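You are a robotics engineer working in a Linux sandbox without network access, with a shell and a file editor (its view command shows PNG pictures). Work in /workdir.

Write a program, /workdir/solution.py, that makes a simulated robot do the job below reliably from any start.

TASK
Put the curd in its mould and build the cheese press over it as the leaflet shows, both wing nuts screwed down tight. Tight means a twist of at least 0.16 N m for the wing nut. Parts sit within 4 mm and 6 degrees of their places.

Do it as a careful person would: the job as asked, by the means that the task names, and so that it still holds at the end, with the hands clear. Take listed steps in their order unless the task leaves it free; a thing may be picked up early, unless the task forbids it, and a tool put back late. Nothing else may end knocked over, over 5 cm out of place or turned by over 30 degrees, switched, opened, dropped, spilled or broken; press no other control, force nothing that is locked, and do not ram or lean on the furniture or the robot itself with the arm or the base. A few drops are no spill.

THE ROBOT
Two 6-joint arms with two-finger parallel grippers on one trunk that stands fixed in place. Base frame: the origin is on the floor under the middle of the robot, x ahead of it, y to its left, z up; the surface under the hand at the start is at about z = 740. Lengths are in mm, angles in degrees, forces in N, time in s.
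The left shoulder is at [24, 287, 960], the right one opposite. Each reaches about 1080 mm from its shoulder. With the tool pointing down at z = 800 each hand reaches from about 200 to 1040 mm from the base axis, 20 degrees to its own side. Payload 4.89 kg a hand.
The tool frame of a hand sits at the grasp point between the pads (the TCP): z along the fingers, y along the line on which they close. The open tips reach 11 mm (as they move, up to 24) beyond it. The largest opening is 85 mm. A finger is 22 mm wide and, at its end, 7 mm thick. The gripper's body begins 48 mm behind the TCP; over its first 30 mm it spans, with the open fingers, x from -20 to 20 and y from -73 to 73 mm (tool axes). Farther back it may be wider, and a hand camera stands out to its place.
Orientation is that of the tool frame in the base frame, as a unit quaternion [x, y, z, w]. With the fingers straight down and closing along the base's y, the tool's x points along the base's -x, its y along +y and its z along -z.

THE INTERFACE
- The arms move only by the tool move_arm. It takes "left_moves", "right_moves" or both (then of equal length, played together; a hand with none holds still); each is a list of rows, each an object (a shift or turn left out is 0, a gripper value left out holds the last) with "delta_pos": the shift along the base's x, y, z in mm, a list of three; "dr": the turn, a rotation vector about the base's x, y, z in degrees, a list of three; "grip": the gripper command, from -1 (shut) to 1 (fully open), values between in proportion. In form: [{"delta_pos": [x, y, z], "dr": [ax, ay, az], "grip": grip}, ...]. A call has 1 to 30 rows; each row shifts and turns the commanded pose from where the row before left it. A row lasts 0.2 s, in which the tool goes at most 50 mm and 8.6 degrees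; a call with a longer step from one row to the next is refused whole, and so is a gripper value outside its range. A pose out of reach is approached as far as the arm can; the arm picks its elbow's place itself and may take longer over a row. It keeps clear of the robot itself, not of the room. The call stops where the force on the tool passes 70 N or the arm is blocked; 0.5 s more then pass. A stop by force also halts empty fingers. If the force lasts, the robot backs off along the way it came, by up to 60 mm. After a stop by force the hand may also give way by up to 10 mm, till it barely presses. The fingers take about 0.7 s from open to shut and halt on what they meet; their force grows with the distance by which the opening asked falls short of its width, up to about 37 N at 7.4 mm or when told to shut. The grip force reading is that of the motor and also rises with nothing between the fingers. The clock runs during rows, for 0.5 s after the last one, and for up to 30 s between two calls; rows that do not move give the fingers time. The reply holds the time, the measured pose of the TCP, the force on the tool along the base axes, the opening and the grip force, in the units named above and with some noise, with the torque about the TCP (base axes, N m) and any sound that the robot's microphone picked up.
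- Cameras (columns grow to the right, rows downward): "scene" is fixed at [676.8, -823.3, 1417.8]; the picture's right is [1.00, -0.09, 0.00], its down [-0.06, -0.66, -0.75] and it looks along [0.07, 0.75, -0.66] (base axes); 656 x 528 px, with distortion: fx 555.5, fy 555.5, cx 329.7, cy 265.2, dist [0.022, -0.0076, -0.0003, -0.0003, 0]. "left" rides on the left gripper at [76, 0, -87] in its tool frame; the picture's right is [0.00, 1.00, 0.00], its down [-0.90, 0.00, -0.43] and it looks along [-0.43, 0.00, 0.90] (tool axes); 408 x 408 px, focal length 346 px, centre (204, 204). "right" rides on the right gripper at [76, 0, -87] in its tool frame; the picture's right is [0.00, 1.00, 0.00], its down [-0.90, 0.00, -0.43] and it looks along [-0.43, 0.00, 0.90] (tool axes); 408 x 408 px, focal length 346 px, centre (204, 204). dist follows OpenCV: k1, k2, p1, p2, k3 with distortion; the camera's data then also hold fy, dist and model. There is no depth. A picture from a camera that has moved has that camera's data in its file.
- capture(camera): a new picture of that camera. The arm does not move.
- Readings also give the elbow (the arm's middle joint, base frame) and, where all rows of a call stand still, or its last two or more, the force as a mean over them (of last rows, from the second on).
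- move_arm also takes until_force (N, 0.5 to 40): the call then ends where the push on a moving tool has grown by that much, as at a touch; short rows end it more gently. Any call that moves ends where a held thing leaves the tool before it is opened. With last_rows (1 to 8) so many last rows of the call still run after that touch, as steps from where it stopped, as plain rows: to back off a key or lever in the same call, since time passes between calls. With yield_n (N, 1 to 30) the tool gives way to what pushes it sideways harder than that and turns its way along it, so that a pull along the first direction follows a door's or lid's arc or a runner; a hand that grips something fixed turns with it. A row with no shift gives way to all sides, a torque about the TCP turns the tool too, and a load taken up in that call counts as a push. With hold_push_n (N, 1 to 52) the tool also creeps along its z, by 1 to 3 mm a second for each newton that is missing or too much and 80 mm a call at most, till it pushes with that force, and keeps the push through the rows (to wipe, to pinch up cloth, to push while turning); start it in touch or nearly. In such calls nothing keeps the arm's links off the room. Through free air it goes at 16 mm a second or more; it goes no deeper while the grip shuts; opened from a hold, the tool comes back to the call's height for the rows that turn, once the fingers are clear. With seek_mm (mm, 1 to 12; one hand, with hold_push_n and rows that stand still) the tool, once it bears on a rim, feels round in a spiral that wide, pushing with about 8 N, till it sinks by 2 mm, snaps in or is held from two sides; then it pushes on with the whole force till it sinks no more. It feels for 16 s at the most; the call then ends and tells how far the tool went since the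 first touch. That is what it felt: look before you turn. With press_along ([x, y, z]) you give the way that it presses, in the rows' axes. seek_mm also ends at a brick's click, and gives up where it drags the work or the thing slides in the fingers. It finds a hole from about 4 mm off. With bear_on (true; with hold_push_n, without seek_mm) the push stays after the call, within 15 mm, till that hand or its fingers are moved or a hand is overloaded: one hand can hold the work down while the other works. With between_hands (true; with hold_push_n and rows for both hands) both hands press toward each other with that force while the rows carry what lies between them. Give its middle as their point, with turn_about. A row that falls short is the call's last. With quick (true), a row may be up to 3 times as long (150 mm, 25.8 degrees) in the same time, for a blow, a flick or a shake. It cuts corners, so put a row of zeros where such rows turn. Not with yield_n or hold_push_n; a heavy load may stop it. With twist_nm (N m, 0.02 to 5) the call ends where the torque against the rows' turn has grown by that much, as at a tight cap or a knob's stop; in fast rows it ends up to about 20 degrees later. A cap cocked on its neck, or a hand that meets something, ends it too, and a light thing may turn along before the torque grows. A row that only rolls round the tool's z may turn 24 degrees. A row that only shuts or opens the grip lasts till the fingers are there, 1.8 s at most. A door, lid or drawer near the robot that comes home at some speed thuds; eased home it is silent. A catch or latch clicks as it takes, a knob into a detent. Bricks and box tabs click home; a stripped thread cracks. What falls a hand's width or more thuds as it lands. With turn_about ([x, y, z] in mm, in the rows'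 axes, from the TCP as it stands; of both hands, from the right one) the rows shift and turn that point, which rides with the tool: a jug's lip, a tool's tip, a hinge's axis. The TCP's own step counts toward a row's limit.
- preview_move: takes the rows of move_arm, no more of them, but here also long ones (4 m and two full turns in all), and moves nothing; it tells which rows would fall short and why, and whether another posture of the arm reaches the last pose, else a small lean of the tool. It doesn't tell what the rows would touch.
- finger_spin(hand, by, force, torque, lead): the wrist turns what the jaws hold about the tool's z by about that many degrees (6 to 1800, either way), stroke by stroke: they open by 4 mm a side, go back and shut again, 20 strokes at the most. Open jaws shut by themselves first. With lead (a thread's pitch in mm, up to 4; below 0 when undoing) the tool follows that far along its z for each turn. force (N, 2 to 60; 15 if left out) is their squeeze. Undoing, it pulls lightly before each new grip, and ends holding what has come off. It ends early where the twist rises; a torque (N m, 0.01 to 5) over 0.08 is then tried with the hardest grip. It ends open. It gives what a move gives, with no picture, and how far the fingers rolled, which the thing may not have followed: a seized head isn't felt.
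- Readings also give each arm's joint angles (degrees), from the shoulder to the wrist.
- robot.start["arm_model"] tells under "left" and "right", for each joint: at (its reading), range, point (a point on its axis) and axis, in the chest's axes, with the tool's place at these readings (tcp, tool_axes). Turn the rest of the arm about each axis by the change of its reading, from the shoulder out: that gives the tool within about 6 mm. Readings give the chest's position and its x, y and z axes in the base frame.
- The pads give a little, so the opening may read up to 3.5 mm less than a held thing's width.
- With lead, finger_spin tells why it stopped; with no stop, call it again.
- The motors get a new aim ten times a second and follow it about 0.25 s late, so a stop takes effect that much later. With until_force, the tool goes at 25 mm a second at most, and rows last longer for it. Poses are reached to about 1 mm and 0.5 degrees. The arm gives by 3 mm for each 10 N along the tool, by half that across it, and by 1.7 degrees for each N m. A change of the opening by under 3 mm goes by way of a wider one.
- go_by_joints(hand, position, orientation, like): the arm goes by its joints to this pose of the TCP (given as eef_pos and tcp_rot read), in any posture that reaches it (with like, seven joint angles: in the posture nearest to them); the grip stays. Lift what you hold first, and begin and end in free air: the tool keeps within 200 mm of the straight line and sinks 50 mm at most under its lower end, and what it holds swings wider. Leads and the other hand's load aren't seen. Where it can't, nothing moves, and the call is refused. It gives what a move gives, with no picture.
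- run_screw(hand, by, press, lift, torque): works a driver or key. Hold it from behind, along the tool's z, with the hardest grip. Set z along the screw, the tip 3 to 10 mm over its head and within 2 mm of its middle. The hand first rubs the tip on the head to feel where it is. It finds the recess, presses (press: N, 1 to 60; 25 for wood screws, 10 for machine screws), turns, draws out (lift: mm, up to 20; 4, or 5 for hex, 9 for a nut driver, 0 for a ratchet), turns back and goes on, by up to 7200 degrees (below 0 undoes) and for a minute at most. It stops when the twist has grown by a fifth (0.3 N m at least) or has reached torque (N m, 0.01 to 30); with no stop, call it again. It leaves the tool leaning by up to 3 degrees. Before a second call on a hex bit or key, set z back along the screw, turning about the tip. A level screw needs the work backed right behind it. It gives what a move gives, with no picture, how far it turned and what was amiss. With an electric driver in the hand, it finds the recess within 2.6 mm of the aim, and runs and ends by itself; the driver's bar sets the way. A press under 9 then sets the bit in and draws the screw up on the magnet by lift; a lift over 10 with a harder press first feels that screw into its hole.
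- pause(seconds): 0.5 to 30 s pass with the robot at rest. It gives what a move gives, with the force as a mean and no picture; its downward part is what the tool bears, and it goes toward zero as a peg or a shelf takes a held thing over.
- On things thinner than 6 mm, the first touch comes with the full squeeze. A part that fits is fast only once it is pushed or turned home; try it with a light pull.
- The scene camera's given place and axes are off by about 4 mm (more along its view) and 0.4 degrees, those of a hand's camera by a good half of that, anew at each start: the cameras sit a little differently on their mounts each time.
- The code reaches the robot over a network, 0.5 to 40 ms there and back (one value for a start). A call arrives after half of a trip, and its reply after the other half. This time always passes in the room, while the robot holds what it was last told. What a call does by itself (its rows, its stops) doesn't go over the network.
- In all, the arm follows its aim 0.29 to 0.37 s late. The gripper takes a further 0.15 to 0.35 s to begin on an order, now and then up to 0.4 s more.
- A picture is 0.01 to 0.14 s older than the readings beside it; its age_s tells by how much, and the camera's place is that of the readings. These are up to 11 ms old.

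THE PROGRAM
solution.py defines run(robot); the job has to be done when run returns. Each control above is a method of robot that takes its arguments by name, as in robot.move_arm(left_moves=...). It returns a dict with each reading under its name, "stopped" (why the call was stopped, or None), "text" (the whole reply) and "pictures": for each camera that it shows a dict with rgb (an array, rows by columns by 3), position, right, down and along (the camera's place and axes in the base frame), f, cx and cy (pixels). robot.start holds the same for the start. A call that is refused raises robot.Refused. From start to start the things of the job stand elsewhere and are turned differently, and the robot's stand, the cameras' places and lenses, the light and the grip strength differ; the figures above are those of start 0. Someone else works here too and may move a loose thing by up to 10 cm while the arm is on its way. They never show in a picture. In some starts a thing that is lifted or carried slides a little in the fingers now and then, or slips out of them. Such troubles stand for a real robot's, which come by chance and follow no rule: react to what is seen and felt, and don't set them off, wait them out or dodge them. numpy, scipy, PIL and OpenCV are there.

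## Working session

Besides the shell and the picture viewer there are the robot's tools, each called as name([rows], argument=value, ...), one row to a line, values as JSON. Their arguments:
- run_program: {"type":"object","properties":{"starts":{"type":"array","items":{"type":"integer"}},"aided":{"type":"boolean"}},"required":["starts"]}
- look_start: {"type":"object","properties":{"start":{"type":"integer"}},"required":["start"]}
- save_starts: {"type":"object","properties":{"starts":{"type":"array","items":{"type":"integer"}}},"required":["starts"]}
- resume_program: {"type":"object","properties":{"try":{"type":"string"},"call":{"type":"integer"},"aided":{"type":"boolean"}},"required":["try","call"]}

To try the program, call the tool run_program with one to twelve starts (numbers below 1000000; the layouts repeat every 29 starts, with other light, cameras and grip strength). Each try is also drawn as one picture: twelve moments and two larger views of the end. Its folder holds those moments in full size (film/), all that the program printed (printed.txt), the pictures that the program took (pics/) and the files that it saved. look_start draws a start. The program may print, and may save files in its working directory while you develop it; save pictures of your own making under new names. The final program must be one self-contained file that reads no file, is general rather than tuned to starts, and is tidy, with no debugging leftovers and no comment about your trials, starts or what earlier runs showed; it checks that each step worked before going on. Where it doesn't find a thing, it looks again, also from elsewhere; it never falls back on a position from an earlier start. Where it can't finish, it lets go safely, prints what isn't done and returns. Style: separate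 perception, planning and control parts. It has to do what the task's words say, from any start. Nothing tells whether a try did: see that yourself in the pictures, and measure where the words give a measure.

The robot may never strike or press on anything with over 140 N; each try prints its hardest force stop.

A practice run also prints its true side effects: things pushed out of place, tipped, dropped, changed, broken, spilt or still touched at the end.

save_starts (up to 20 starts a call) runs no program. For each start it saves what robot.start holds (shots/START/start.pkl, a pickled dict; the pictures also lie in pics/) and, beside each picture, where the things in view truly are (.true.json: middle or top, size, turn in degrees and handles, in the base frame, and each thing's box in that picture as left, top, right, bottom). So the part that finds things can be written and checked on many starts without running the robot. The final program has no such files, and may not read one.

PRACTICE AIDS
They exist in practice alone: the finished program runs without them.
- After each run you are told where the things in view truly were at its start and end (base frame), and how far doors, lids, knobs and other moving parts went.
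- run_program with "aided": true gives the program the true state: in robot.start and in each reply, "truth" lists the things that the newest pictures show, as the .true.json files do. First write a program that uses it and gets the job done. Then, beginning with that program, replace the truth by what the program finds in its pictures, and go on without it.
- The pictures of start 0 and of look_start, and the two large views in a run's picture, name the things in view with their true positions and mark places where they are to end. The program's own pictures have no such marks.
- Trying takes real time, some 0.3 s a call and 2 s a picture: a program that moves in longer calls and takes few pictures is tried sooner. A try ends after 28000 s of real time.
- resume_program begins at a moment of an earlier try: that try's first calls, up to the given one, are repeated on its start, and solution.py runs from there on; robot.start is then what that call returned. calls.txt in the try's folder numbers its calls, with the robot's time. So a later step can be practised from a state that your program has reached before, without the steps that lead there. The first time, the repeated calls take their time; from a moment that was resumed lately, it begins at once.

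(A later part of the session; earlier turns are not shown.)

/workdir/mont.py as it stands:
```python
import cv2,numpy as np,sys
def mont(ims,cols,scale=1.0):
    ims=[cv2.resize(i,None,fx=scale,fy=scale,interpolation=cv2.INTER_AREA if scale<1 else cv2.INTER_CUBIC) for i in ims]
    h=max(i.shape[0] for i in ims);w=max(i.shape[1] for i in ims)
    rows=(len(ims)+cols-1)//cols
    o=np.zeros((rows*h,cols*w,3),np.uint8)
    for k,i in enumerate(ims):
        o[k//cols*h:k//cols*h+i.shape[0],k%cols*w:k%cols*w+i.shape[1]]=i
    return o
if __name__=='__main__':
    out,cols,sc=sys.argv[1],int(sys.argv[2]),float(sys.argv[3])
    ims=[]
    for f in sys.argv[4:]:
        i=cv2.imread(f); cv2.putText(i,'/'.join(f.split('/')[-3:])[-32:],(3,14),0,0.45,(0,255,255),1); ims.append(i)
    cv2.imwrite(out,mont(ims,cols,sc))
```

```bash
cd /workdir && cat src/c_see.py src/e_arm.py src/devtail.py
```

```text
# ------------------------------------------------------------------------------------------------
# Perception
# ------------------------------------------------------------------------------------------------

# Each colour is a stretch in the plane of log(red / green) and log(blue / green), both taken
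# relative to the table top, which cancels the light and the camera's colour cast.
COLOURS = {
    "table": ((0.0, 0.02), (-0.02, -0.12)),
    "grey": ((0.18, 0.2), (0.24, -0.05)),
    "cream": ((0.26, -0.16), (0.29, -0.36)),
    "pale wood": ((0.43, -0.2), (0.54, -0.35)),
    "dark wood": ((0.44, 0.0), (0.68, -0.36)),
    "brass": ((0.38, -0.46), (0.62, -1.15)),
    "red": ((0.95, 0.1), (2.2, 0.05)),
    "blue": ((-0.1, 0.5), (-0.5, 0.7)),
}

# How far a pose may stray in a fit: along its own axes and about them.
RESTING = np.array([20, 20, 0.01, 0.01, 0.01, 10])
UPRIGHT = np.array([5, 5, 3, 0.01, 0.01, 10])
SLIDING = np.array([0.01, 0.01, 6, 0.01, 0.01, 0.01])
SHIFTING = np.array([0.6, 0.03, 0.6, 0.3, 8, 0.3])
LOOSE = np.array([5.0, 5, 5, 10, 10, 10])
MOUNTED = np.array([2.0, 2, 2, 0.3, 0.3, 0.3])


def lookup(image, uv):
    """The image's values at pixel positions of any shape."""
    flat = uv.reshape(-1, 2).astype(np.float32)
    rows = np.resize(flat, (-(-len(flat) // 1024), 1024, 2))
    values = cv2.remap(image, rows, None, cv2.INTER_LINEAR, borderMode=cv2.BORDER_REPLICATE)
    channels = image.shape[2:]
    return values.reshape(-1, *channels)[:len(flat)].reshape(*uv.shape[:-1], *channels)


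def blank(mask, uv):
    """Zeroes the mask within the hull of the pixels and a margin around it."""
    outline = cv2.convexHull(uv.round().astype(np.int32))
    cv2.fillConvexPoly(mask, outline, 0)
    cv2.polylines(mask, [outline], True, 0, 13)


class Camera:
    """What is learnt about a hand camera: its true mount and how it sees the table's colour."""

    def __init__(self):
        self.mount = MOUNT
        self.table_colour = None

    def learn_colour(self, views):
        """Takes the table's colour to be the commonest one over the work place."""
        ground = block(range(520, 950, 4), range(-500, 500, 4), (TABLE,))
        pixels = np.concatenate([view.colours_at(ground) for view in views])
        hues = np.log((pixels[:, [0, 2]] + 4) / (pixels[:, 1:2] + 4))
        counts, edges = np.histogramdd(hues, bins=100, range=[(-1, 1)] * 2)
        peak = np.unravel_index(ndimage.gaussian_filter(counts, 2.5).argmax(), counts.shape)
        pixels = pixels[np.linalg.norm(hues - edges[0][list(peak)] - 0.01, axis=1) < 0.1]
        unshaded = pixels[:, 1] >= np.percentile(pixels[:, 1], 25)
        self.table_colour = np.median(pixels[unshaded], axis=0)


class View:
    """One picture of a hand camera, with the tool's pose and opening when it was taken."""

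    def __init__(self, picture, camera, tool, opening):
        self.rgb, self.camera, self.tool = picture["rgb"].astype(np.float32), camera, tool
        self.focal, self.centre = picture["f"], np.array([picture["cx"], picture["cy"]]) - 0.5
        self.clear = np.zeros(self.rgb.shape[:2], np.float32)
        self.clear[2:-2, 2:-2] = 1
        for piece in finger_pieces(opening):
            blank(self.clear, self.project(place(tool, piece)))
        red, green, blue = np.moveaxis(cv2.GaussianBlur(self.rgb, (0, 0), 0.7), -1, 0)
        grey = (red + green + blue) / 3
        self.texture = np.dstack([grey, 1.5 * (red - green), 1.5 * (blue - green)])
        self._shares = None

    @property
    def eye(self):
        return self.tool @ self.camera.mount

    def project(self, points):
        local = place(inverse(self.eye), points)
        return local[..., :2] / np.maximum(local[..., 2:], 5) * self.focal + self.centre

    def shows(self, point, radius):
        """Whether some of a ball lies within the picture."""
        local = place(inverse(self.eye), point)
        return np.abs(local[:2]).max() < local[2] * self.centre[0] / self.focal + 1.2 * radius

    def without(self, things):
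        """The same view with the places of these things left out."""
        rest = copy(self)
        rest.clear = self.clear.copy()
        for thing in things:
            if self.shows(thing.middle, thing.kind.solid.radius):
                for piece in thing.kind.solid.pieces:
                    blank(rest.clear, self.project(place(thing.pose, piece)))
        return rest

    def colours_at(self, points):
        """The colours of those of the points that are in the picture."""
        uv = self.project(points)
        return lookup(self.rgb, uv)[lookup(self.clear, uv) > 0.9]

    def share(self, colour):
        """For each pixel, how surely it has this colour (0 to 1)."""
        if self._shares is None:
            smooth = cv2.GaussianBlur(self.rgb, (0, 0), 0.8)
            logs = np.log((smooth + 4) / (self.camera.table_colour + 4))
            chroma = logs[..., [0, 2]] - logs[..., 1:2]
            spread = 0.06 + 1.5 / (smooth.mean(axis=2) + 4)
            misses = []
            for a, b in np.array(list(COLOURS.values()), np.float32):
                along = np.clip((chroma - a) @ (b - a) / ((b - a) @ (b - a)), 0, 1)
                misses.append(np.sum((chroma - a - along[..., None] * (b - a)) ** 2, axis=2))
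            odds = np.exp((np.min(misses, axis=0) - misses) / (2 * spread ** 2))
            self._shares = dict(zip(COLOURS, (odds / odds.sum(axis=0)).astype(np.float32)))
        return self._shares[colour]

    def across(self, points, tangents, outward):
        """Pixels of edge points, the edges' outward normals there, and pixels per mm along them."""
        uv = self.project(points)
        along = self.project(points + tangents) - uv
        normals = unit(along)[:, ::-1] * [1, -1]
        side = np.sum(normals * (self.project(points + outward) - uv), axis=1, keepdims=True)
        return uv, np.where(side < 0, -normals, normals), np.linalg.norm(along, axis=1)

    def edges_near(self, uv, normals, span):
        """The offset and the strength of the likeliest edge across each point, within span."""
        steps = np.arange(-round(2 * span) - 2, round(2 * span) + 3) / 2
        lines = uv[:, None] + steps[:, None] * normals[:, None]
        aside = normals[:, None, ::-1] * [1, -1]
        profile = sum(lookup(self.texture, lines + k * aside) for k in (-1, 0, 1)) / 3
        change = np.linalg.norm(profile[:, 2:] - profile[:, :-2], axis=2)
        change /= profile[..., 0].mean(axis=1, keepdims=True) + 25
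        before, here, after = change[:, :-2], change[:, 1:-1], change[:, 2:]
        peaks = np.where((here >= before) & (here > after), here, 0)
        best = np.argmax(np.sqrt(peaks) * np.exp(-0.7 * (steps[2:-2] / span) ** 2), axis=1)
        a, b, c = (values[np.arange(len(uv)), best] for values in (before, here, after))
        fraction = np.clip((a - c) / np.minimum(2 * (a - 2 * b + c), -1e-6), -0.5, 0.5)
        return steps[2:-2][best] + 0.5 * fraction, peaks[np.arange(len(uv)), best]


def visible_edges(thing, view, others=()):
    """Indices of the thing's edge samples that the view shows, and which are on the outline."""
    solid, eye = thing.kind.solid, view.eye[:3, 3]
    outline, crease = solid.edges_seen(place(inverse(thing.pose), eye))
    shown = np.flatnonzero(outline | crease)
    if thing.kind is PADS:
        return shown[np.abs(solid.tangents[shown, 0]) < 0.5], None
    shown = shown[lookup(view.clear, view.project(place(thing.pose, solid.points[shown]))) > 0.9]
    ray = unit(thing.middle - eye)
    for other in [thing] + [other for other in others if other is not thing]:
        miss = np.linalg.norm(np.cross(other.middle - eye, ray))
        if len(shown) and miss < 1.3 * (solid.radius + other.kind.solid.radius):
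            points = place(inverse(other.pose) @ thing.pose, solid.points[shown])
            shown = shown[~other.kind.solid.hides(points, place(inverse(other.pose), eye))]
    return shown, outline[shown]


def zoom(thing, view):
    """By how much to widen tolerances in pixels for a thing that is seen from close by."""
    distance = np.linalg.norm(thing.middle - view.eye[:3, 3])
    return 1.0 if thing.kind is PADS else max(1.0, 0.6 * view.focal / distance)


def measure(thing, view, shown, span):
    """World points, pixels, normals, weights, offsets and strengths of the edges in a view."""
    solid, attitude = thing.kind.solid, thing.pose[:3, :3]
    points = place(thing.pose, solid.points[shown])
    uv, normals, scale = view.across(points, solid.tangents[shown] @ attitude.T,
                                     solid.outward[shown] @ attitude.T)
    weights = np.minimum(solid.lengths[shown] * scale / 4, 1.5)
    return (points, uv, normals, weights) + view.edges_near(uv, normals, span)


def painted(solid):
    """Which edge samples have the kind's colour: all but those of the base's steel rods."""
    return solid.points[:, 2] < 80


def nudged(T, twist):
    """The pose T after a small shift and turn (radians), both in its own frame."""
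    return T @ pose(Rotation.from_rotvec(twist[3:]).as_matrix(), twist[:3])


def fit(things, views, slack, others=(), spans=(7, 5, 4, 3, 2, 2), cameras=(), frame=None):
    """Moves the things till their edges lie on the pictures' edges, and grades the result.

    slack is how far each may stray along (mm) and about (degrees) its own axes, or those of the
    given frame. The mounts of the cameras that are named are corrected along with the poses.
    """
    axes = {thing: pose(position=thing.kind.solid.middle) if frame is None
            else inverse(thing.pose) @ frame for thing in things}
    prior = np.ravel([[*slack[:5], 0.01 if thing.kind.round and frame is None else slack[5]]
                      for thing in things] + [MOUNTED] * len(cameras))
    prior = prior * np.resize([1, 1, 1] + [np.pi / 180] * 3, len(prior))
    strayed = np.zeros(len(prior))
    sights = [(thing, view) for thing, view in product(things, views)
              if view.shows(thing.middle, thing.kind.solid.radius)]
    sights += [(Thing(PADS, view.tool), view) for view in views if view.camera in cameras]
    for span in spans:
        lhs, rhs = np.diag(prior ** -2.0), -strayed * prior ** -2.0
        for thing, view in sights:
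            shown, _ = visible_edges(thing, view, others)
            if len(shown) < 6:
                continue
            wide = span * zoom(thing, view)
            points, uv, normals, weights, offsets, strengths = measure(thing, view, shown, wide)
            local = place(inverse(view.eye), points)
            inward = np.sum(normals * (view.centre - uv), axis=1)
            pull = np.column_stack([normals * view.focal, inward]) / local[:, 2:]
            rows = np.zeros((len(shown), len(prior)))
            if thing in things:
                own = pull @ view.eye[:3, :3].T @ (thing.pose @ axes[thing])[:3, :3]
                levers = place(inverse(axes[thing]), thing.kind.solid.points[shown])
                i = 6 * things.index(thing)
                rows[:, i:i + 6] = np.hstack([own, np.cross(levers, own)])
            if view.camera in cameras:
                j = 6 * (len(things) + cameras.index(view.camera))
                rows[:, j:j + 6] = -np.hstack([pull, np.cross(local, pull)])
            weights = weights * np.minimum(strengths / 0.12, 1) / (1 + (2.5 * offsets / wide) ** 2)
            weights *= (span / wide) ** 2
            lhs += rows.T @ (rows * weights[:, None])
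            rhs += rows.T @ (offsets * weights)
        step = np.linalg.solve(lhs, rhs)
        strayed += step
        for thing, twist in zip(things, step.reshape(-1, 6)):
            thing.pose = nudged(thing.pose @ axes[thing], twist) @ inverse(axes[thing])
        for camera, twist in zip(cameras, step.reshape(-1, 6)[len(things):]):
            camera.mount = nudged(camera.mount, twist)
    for thing in things:
        thing.quality = grade(thing, views, others)


def grade(thing, views, others=()):
    """How well the pictures bear out the thing at its pose (0 to 1), by edges and by colour."""
    edges, colours = np.array([0.0, 3.0]), np.array([0.0, 1.0])
    for view in views:
        shown, outline = visible_edges(thing, view, others)
        if len(shown) >= 6:
            wide = 2 * zoom(thing, view)
            _, uv, normals, weights, offsets, strengths = measure(thing, view, shown, wide)
            found = np.minimum(strengths / 0.1, 1) * np.exp(-(offsets / (0.75 * wide)) ** 2)
            inside = lookup(view.share(thing.kind.colour), uv - 1.25 * wide * normals)
            outline = outline & painted(thing.kind.solid)[shown]
            edges += found @ weights, weights.sum()
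            colours += inside @ (weights * outline), weights @ outline
    return edges[0] / edges[1] * min(1.0, colours[0] / colours[1] / 0.6)


def find_pads(view):
    """Shifts the camera's mount till the open pads are drawn on their picture."""
    pads = Thing(PADS, view.tool)
    shown, _ = visible_edges(pads, view)
    points, _, normals, *_ = measure(pads, view, shown, 2)
    shifts = block(*[np.arange(-8, 8.1, 0.8)] * 3)
    uv = view.project(points - shifts[:, None])
    grey = np.log(view.texture[..., 0] + 20)
    contrast = np.abs(lookup(grey, uv + 1.5 * normals) - lookup(grey, uv - 1.5 * normals))
    ends = np.abs(PADS.solid.tangents[shown, 1]) > 0.5
    best = shifts[np.argmax(np.minimum(contrast, 0.4) @ (1 + 2 * ends))]
    view.camera.mount = inverse(view.tool) @ shifted(view.eye, best)


# ------------------------------------------------------------------------------------------------
# Control
# ------------------------------------------------------------------------------------------------

LIGHT, FIRM, STRONG = 3.0, 6.0, 9.0  # the forces at which a feeling move ends


class Mishap(Exception):
    """A step has gone wrong; it can be tried again after a fresh look."""


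class Stuck(Exception):
    """The job cannot go on."""


def rows_between(start, goal, step):
    shift, turn = goal[:3, 3] - start[:3, 3], turn_between(start[:3, :3], goal[:3, :3])
    count = int(max(np.linalg.norm(shift) / step, np.linalg.norm(turn) / 8.3)) + 1
    return [{"delta_pos": list(shift / count), "dr": list(turn / count)}] * count


def grip_row(opening):
    return {"grip": 2 * opening / WIDE_OPEN - 1}


class Arm:
    """One arm with its gripper and its camera; load is the thing that it carries, by the grasp."""

    def __init__(self, robot, side):
        start = robot.start
        self.robot, self.side, self.camera = robot, side, Camera()
        self.link = Linkage(np.add(start["chest position"], start["arm_model"][side]["point"][0]))
        self.load = self.grasp = None
        self.read(start)

    def read(self, reply):
        attitude = Rotation.from_quat(reply[f"{self.side}_tcp_rot"]).as_matrix()
        self.tool = pose(attitude, reply[f"{self.side}_eef_pos"])
        self.opening = reply[f"{self.side}_opening"]
        self.squeeze = reply[f"{self.side}_grasp_force"]
        self.twist = -np.dot(reply[f"{self.side}_moment"], attitude[:, 2])
        if self.load:
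            self.load.pose = self.tool @ inverse(self.grasp.hold)

    def pause(self, seconds=0.5):
        self.read(self.robot.pause(seconds=seconds))

    def look(self):
        self.pause()
        picture = self.robot.capture(camera=self.side)["pictures"][self.side]
        return View(picture, self.camera, self.tool, self.opening)

    def is_pinching(self, width):
        return max(1.5, width - 5) < self.opening < width + 5 and self.squeeze > 12

    def play(self, rows, **options):
        """Plays rows of moves, and tells whether the robot stopped them early."""
        for first in range(0, len(rows), 30):
            reply = self.robot.move_arm(**{f"{self.side}_moves": rows[first:first + 30]}, **options)
            self.read(reply)
            if reply["stopped"] and self.load:
                self.pause(1)
            if self.load and self.opening < max(1.5, self.grasp.width - 12):
                raise Mishap(f"The {self.load.kind.name} has slipped from the fingers")
            if reply["stopped"]:
                return True
        return False

    def follow(self, route, opening=None):
        """Goes through free air: up to the route's first pose, across, and down to its last."""
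        legs = [rows_between(a, b, 40) for a, b in zip([self.tool] + route, route)]
        corner = {} if opening is None else grip_row(opening)
        stopped = self.play(legs[0] + [corner] + sum(legs[1:-1], []) + [{}] + legs[-1])
        if stopped or np.linalg.norm(self.tool[:3, 3] - route[-1][:3, 3]) > 15:
            raise Mishap(f"The {self.side} arm was held up on its way")

    def feel(self, goal, force):
        """Goes slowly to the goal, and tells whether it has touched something before that."""
        return self.play(rows_between(self.tool, goal, 4), until_force=force)

    def settle(self, goal, within):
        """Corrects the last small error, which matters most across the vertical."""
        for _ in range(7):
            shift = (goal[:3, 3] - self.tool[:3, 3]) * [1, 1, 0.5]
            turn = turn_between(self.tool[:3, :3], goal[:3, :3]) * [0.6, 0.6, 1.3]
            if max(np.linalg.norm(shift), np.linalg.norm(turn)) < within:
                return
            if self.play(rows_between(self.tool, towards(self.tool, goal, 0.7), 4)):
                raise Mishap(f"The {self.side} arm has met something")

    def open_to(self, opening):
        self.load = None
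        self.play([grip_row(opening)])

    def close_on(self, width):
        """Shuts the fingers by small steps, so that they don't strike what they meet."""
        steps = np.arange(self.opening - 4, max(width - 8, 5.5), -4)
        self.play([grip_row(opening) for opening in [*steps, 0]])

    def back_off(self):
        """Draws the open fingers back the way that they came in."""
        self.play(rows_between(self.tool, self.link.drawn_in(backed(self.tool, APPROACH)), 12))

    def seek(self):
        """Feels round for the hole under what it holds, and lets it sink in."""
        self.play([{}] * 3, hold_push_n=2, seek_mm=3)

    def roll(self, degrees, step, **options):
        """Turns the hand clockwise about the vertical, and tells whether it was stopped early."""
        count = int(abs(degrees) / step) + 1
        return self.play([{"dr": [0, 0, -degrees / count]}] * count, **options)

    def mean_twist(self):
        """The torque with which the hand bears clockwise on what it holds."""
        twists = []
        for _ in range(3):
            self.pause()
            twists.append(self.twist)
        return np.mean(twists)


# ---- development only ----
import json, pickle, time, traceback
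LOG = open('log.txt', 'w'); STATE = dict(job=None, n=0, truth=[], clock=0, reply=None)
np.set_printoptions(precision=1, suppress=True, linewidth=200)
NAMES = {'press base': BASE, 'peg board': BOARD, 'curd saucer': SAUCER, 'whey pan': PAN, 'cheese mould': MOULD, 'wrapped curd': CURD, 'follower disc': FOLLOWER, 'blue pusher': PUSHER, 'press bar': BAR, 'press spring': SPRING, 'thick washer': WASHER, 'wing nut': NUT}
_print = print; DROP = 0.3; DICE = None
def log(*a): _print(f"{STATE['clock']:6.1f} c{STATE.get('calls',0)}", *a, file=LOG, flush=True)
def print(*a): log('##', *a); a[0].endswith('in its place.') or _print(*a)
class Spy:
    def __init__(s, robot): s.robot, s.start, s.Refused = robot, robot.start, robot.Refused
    def note(s, r): STATE['clock'] = r.get('clock', STATE['clock']); STATE['calls'] = STATE.get('calls', 0) + 1
    def pause(s, **k):
        r = s.robot.pause(**k); s.note(r); STATE['reply'] = r; return r
    def capture(s, **k):
        r = s.robot.capture(**k); s.note(r); STATE['truth'] = r.get('truth') or []; return r
    def move_arm(s, **k):
        h = 'left' if 'left_moves' in k else 'right'; rows = k[h + '_moves']; arm = [a for a in STATE['job'].arms.values() if a.side == h][0]
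        if DROP and arm.load and len(k) == 1 and len(rows) > 8 and DICE.random() < DROP:
            i = DICE.integers(1, len(rows)); log(f'## DROP {arm.load.kind.name} at row {i}/{len(rows)}')
            s.robot.move_arm(**{h + '_moves': rows[:i] + [dict(rows[i], **grip_row(min(85, arm.opening + 10)))] + rows[i + 1:i + 4]})
            k = {h + '_moves': [{}, {}, grip_row(0)]}
        r = s.robot.move_arm(**k); s.note(r); STATE['reply'] = r
        h = 'left' if 'left_moves' in k else 'right'; rows = k.pop(h + '_moves')
        d = sum(np.array(w.get('delta_pos', [0, 0, 0.])) for w in rows); a = np.linalg.norm(sum(np.array(w.get('dr', [0, 0, 0.])) for w in rows))
        sound = [l for l in r['text'].split('\n') if any(w in l.lower() for w in ('sound', 'hear', 'thud', 'crack', 'click', 'microph'))]
        log(f"   {h[0]} n{len(rows)} d{d} a{a:.1f} {k or ''} -> {np.array(r[h+'_eef_pos'])} F{np.array(r[h+'_wrist_force'])} M{r[h+'_moment']} w{r[h+'_opening']} g{r[h+'_grasp_force']}", 'STOP ' + r['stopped'][:150] if r['stopped'] else '', sound or '')
        return r
def tell(t):
    c = [u for u in STATE['truth'] if NAMES.get(u['name']) is t.kind]; s = f"{t.kind.name} q{t.quality:.2f} {t.middle} z{t.pose[2,3]:.1f} tilt{t.tilt:.1f} yaw{bearing(t.pose[:3,0]):.1f}"
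    if c:
        u = min(c, key=lambda u: np.linalg.norm(np.array(u['centre']) - t.middle)); s += f" | err{t.middle - u['centre']} foot{u['foot_top_z'][0]} tilt{u['tilt']} yaw{u['yaw']}"
    return s
def wrap_fn(name):
    f = globals()[name]
    def g(*a, **k):
        t0 = time.process_time(); r = f(*a, **k); log(f"  {name} {time.process_time()-t0:.1f}s", tell(r)); return r
    globals()[name] = g
for _n in ('refit', 'refit_held', 'recognise', 'relocate'): wrap_fn(_n)
def wrap_method(name):
    f = getattr(Job, name)
    def g(s, *a, **k):
        log('>', name, *[x.kind.name if hasattr(x, 'kind') else x.name if isinstance(x, Kind) else f'w{x.width:.0f}/{x.opening:.0f} lean{angle((x.start@x.hold)[:3,2],-UP):.0f}' if isinstance(x, Grasp) else '' for x in a]); return f(s, *a, **k)
    setattr(Job, name, g)
for _n in ('survey', 'sweep', 'inspect', 'search', 'pinch', 'set_down', 'lay_out', 'fill', 'put_on', 'lower', 'check_seated', 'start_nut', 'screw', 'bear_on', 'tighten', 'reach_nut', 'slide', 'straighten', 'bring_base_within_reach', 'finish'): wrap_method(_n)
_look = Arm.look
def look(s):
    v = _look(s); j = STATE['job']; n = STATE['n'] = STATE['n'] + 1; r = STATE['reply']
    cv2.imwrite(f'v{n:03d}.png', v.rgb[:, :, ::-1].astype(np.uint8)); things = j.bench.things if j.bench else []
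    pickle.dump(dict(side=s.side, tool=s.tool, opening=s.opening, f=v.focal, centre=v.centre, mount=s.camera.mount, colour=s.camera.table_colour, things=[(t.kind.name, t.pose) for t in things], load=things.index(s.load) if s.load in things else None, truth=STATE['truth']), open(f'v{n:03d}.pkl', 'wb'))
    log(f"  look v{n:03d} {s.tool[:3,3]} F{np.array(r[s.side+'_wrist_force'])} M{r[s.side+'_moment']}"); return v
Arm.look = look
_survey = Job.survey
def survey(s):
    _survey(s); b = s.bench
    pickle.dump((b.bare, b.inland, b.room, [(t.kind.name, t.pose) for t in b.things]), open('bench.pkl', 'wb'))
    for t in b.things:
        if t.kind is not PEG: log('  map', tell(t))
Job.survey = survey
_init = Job.__init__
def init(s, robot): STATE['job'] = s; _init(s, Spy(robot))
Job.__init__ = init
_run = run
def run(robot):
    global DICE; DICE = np.random.default_rng(int(robot.start['pictures']['left']['rgb'].sum()))
    try: _run(robot)
    except Exception: log(traceback.format_exc()); _print(traceback.format_exc()[-600:])
```

```bash
cd /workdir && cat lg.sh f.sh mk.sh; cat tmp/rg.py; cat dev.py; grep -n "did not sit" runs/025_start2*/log.txt
```

```text
#!/bin/bash
# lg.sh DIR FROM TO : log lines in a time range
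awk -v a=$2 -v b=$3 '$1+0>=a && $1+0<=b' /workdir/runs/$1/log.txt | sed 's/STOP stopped in row/STOP/; s/: the force on the tool changed.*//; s/  */ /g; s/\[ /[/g' | cut -c1-${4:-200}
#!/bin/bash
sed 's/STOP stopped in row/STOP/; s/: the force on the tool changed.*//; s/: the torque grew.*//; s/  */ /g; s/\[ /[/g; s/{.twist_nm.: \([0-9.]*\)}/TW/; s/{.until_force.: \([0-9.]*\)}/UF\1/; s/ (left hand)\| (right hand)//; s/ a0.0 / /; s/refit\(_held\)\? [0-9.]*s/refit\1/' | cut -c1-${1:-160}
#!/bin/bash
# mk.sh [dev] : assembles solution.py
cd /workdir && cat src/[a-f]_*.py > solution.py && { [ "$1" = dev ] && cat src/devtail.py >> solution.py; python3 -c "import ast;ast.parse(open('solution.py').read())" && wc -l solution.py; }
"""regression of recognise on recorded inspections: rg.py OUT part nparts [kind]"""
exec(open('dev.py').read())
def cases():
    for f in sorted(glob.glob('/workdir/runs/0[12][0-9]_start*/log.txt')):
        run=f.split('/')[-2]
        if run<'018': continue
        kind=None
        for l in open(f):
            m=re.search(r'> inspect (.*)',l)
            if m: kind=m.group(1).strip();ns=[]
            m=re.search(r'look v(\d+)',l)
            if m and kind: ns.append(int(m.group(1)))
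            if ' recognise ' in l and kind:
                yield run,kind,ns,l;kind=None
if __name__=='__main__':
  out,part,n=sys.argv[1],int(sys.argv[2]),int(sys.argv[3]);res={}
  for i,(run,kind,ns,l) in enumerate([c for c in cases() if len(sys.argv)<5 or c[1] in sys.argv[4:]]):
    if i%n!=part or len(ns)<2: continue
    L=[look(run,k) for k in ns];V=[x[0] for x in L];th=L[-1][1];K=KN[kind]
    A=sum(np.eye(3)-np.outer(v.eye[:3,2],v.eye[:3,2]) for v in V);b=sum((np.eye(3)-np.outer(v.eye[:3,2],v.eye[:3,2]))@v.eye[:3,3] for v in V);p=np.linalg.solve(A,b)
    u=true_thing(V[-1],K,p)
    real=u is not None and apart(u['centre'],p)<30
    o=p-K.solid.middle
    if o[2]<TABLE+7: o[2]=TABLE
    yaw=u['yaw'] if real and K in(BAR,BASE) else 0
    t0=time.time();t=recognise(Thing(K,pose(spin(UP,yaw),o)),V,th)
    res[run,ns[0]]=dict(kind=kind,real=real,u=u,pose=t.pose,q=t.quality,mid=t.middle,tilt=t.tilt,t=time.time()-t0,ns=ns)
  pickle.dump(res,open(f'tmp/{out}{part}.pkl','wb'))
import glob,json,pickle,time,sys
for _f in sorted(glob.glob('/workdir/src/[a-f]_*.py')): exec(compile(open(_f).read(),_f,'exec'))
from mont import mont
def wrap(degrees, period=360): return (degrees + period / 2) % period - period / 2
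np.set_printoptions(precision=2,suppress=True,linewidth=200)
NM={'press base':BASE,'peg board':BOARD,'curd saucer':SAUCER,'whey pan':PAN,'cheese mould':MOULD,'wrapped curd':CURD,'follower disc':FOLLOWER,'blue pusher':PUSHER,'press bar':BAR,'press spring':SPRING,'thick washer':WASHER,'wing nut':NUT}
def mount_of(f,p):
    import re,os
    lay=int(re.search(r'start(\d+)',f).group(1));n=os.path.basename(f)
    h='left' if n[:3] in('svL',) or n[:4]=='call' or n[:3] in('pan','mou','cur','fol','pus') else 'right'
    if not os.path.exists(f'/workdir/shots/{lay}/start.pkl'): return MOUNT
    d=pickle.load(open(f'/workdir/shots/{lay}/start.pkl','rb'));q=d['pictures'][h]
    return inverse(pose(Rotation.from_quat(d[h+'_tcp_rot']).as_matrix(),d[h+'_eef_pos']))@pose(Rotation.from_matrix(np.stack([q['right'],q['down'],q['along']],1)).as_matrix(),q['position'])
def oldview(f,cam,w=85):
    p=pickle.load(open(f,'rb'))[0];C=pose(np.stack([p['right'],p['down'],p['along']],1),p['position'])
    v=View(p,cam,pose(Rotation.from_matrix(C[:3,:3]).as_matrix(),C[:3,3])@inverse(MOUNT),w);v.name=f;return v
def tthing(t):
    k=NM[t['name']];c=np.array(t['centre'],float);z=t['foot_top_z'][0]
    return Thing(k,pose(spin(UP,t['yaw']),[c[0],c[1],z if not t['tilt'] else c[2]-k.solid.middle[2]]))
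def dataset(d):
    cl,cr=Camera(),Camera()
    sv=[oldview(f'{d}/sv{h}{k}.pkl',c) for h,c in(('L',cl),('R',cr)) for k in range(4)]
    cl.learn_colour(sv[:4]);cr.learn_colour(sv[4:])
    cal=[oldview(f'{d}/cal{h}{k}.pkl',c) for h,c in(('l',cl),('r',cr)) for k in range(3)]
    tr=[t for t in json.load(open(d+'/truth.json')) if t['name'] in NM]
    return cl,cr,sv,cal,tr
def draw(v,things,others=(),s=2,box=None,mask=True):
    im=(255*(v.rgb[:,:,::-1]/255)**(1/1.4)).astype(np.uint8);im=cv2.resize(im,None,fx=s,fy=s,interpolation=cv2.INTER_CUBIC)
    if mask:
        cs,_=cv2.findContours(cv2.resize(v.clear,None,fx=s,fy=s).astype(np.uint8),cv2.RETR_LIST,cv2.CHAIN_APPROX_NONE);cv2.drawContours(im,cs,-1,(255,128,0),1)
    for t in things:
        sh,o=visible_edges(t,v,others)
        for (x,y),oo in zip((v.project(place(t.pose,t.kind.solid.points[sh]))+0.5)*s-0.5,o): cv2.circle(im,(int(round(x)),int(round(y))),1 if s>2 else 0,(0,255,255) if oo else (255,0,255),-1)
    if box is not None:
        c=(v.project(box[0])+0.5)*s;im=cv2.getRectSubPix(im,(int(box[1]*s),int(box[1]*s)),(float(round(c[0])),float(round(c[1]))))
    return im
DS=sorted(glob.glob('/workdir/runs/01[12]_start*'))
RESTING=np.array([20,20,.01,.01,.01,10]);
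def newview(f,cam,mode='tcp'):
    p,r=pickle.load(open(f,'rb'));n=f.split('/')[-1];h='left' if n[2]=='L' or n[:4]=='call' else 'right'
    T=pose(Rotation.from_quat(r[h+'_tcp_rot']).as_matrix(),r[h+'_eef_pos']);C=pose(Rotation.from_matrix(np.stack([p['right'],p['down'],p['along']],1)).as_matrix(),p['position'])
    if mode=='given':T=C@inverse(MOUNT)
    if mode=='mix':T=pose((C@inverse(MOUNT))[:3,:3],T[:3,3])
    N=T@MOUNT;p=dict(p,right=N[:3,0],down=N[:3,1],along=N[:3,2],position=N[:3,3])
    v=View(p,cam,T,85);v.name=f;return v

def dataset2(d):
    cl,cr=Camera(),Camera()
    sv=[newview(f'{d}/sv{h}{k}.pkl',c) for h,c in(('L',cl),('R',cr)) for k in range(4)]
    cl.learn_colour(sv[:4]);cr.learn_colour(sv[4:])
    cal=[newview(f'{d}/cal{h}{k}.pkl',c) for h,c in(('l',cl),('r',cr)) for k in range(3)]
    tr=[t for t in json.load(open(d+'/truth.json')) if t['name'] in NM]
    return cl,cr,sv,cal,tr
DS2=sorted(glob.glob('/workdir/runs/015_start*'))
LOOSE=np.array([5,5,5,10,10,10.])
KN={k.name:k for k in list(NM.values())+[PEG]}
def look(run,n):
    """dev look -> view, things, load, truth things"""
    b=f'/workdir/runs/{run}/v{n:03d}';d=pickle.load(open(b+'.pkl','rb'));c=Camera();c.mount,c.table_colour=d['mount'],d['colour']
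    v=View(dict(rgb=cv2.imread(b+'.png')[:,:,::-1],f=d['f'],cx=d['centre'][0]+.5,cy=d['centre'][1]+.5),c,d['tool'],d['opening'])
    th=[Thing(KN[k],p) for k,p in d['things']];v.truth=d['truth'];v.opening=d['opening']
    return v,th,(th[d['load']] if d['load'] is not None else None)
def show(run,ns,out='/workdir/tmp/o.png',cols=3,s=1.5,model=True):
    ims=[]
    for n in ns:
        v,th,ld=look(run,n);im=draw(v,[t for t in th if v.shows(t.middle,t.kind.solid.radius)] if model else [],th,2,mask=False);cv2.putText(im,str(n),(5,30),0,1,(255,255,255),2);ims.append(im)
    cv2.imwrite(out,mont(ims,cols,s/2))
import re
def looks_after(run,pat):
    """numbers of the first look after each log line matching pat"""
    out=[];arm=False
    for l in open(f'/workdir/runs/{run}/log.txt'):
        if re.search(pat,l): arm=True
        m=re.search(r'look v(\d+)',l)
        if m and arm: out.append(int(m.group(1)));arm=False
    return out
def true_thing(v,kind,near):
    u=[u for u in v.truth if NM.get(u['name']) is kind]
    return min(u,key=lambda u:np.linalg.norm(np.array(u['centre'])-near)) if u else None
runs/025_start209/log.txt:109: 224.8 c101 ## The base did not sit right in the fingers.
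runs/025_start210/log.txt:105: 217.3 c97 ## The base did not sit right in the fingers.
runs/025_start211/log.txt:975:1533.7 c840 ## The wing nut did not sit right in the fingers.
```

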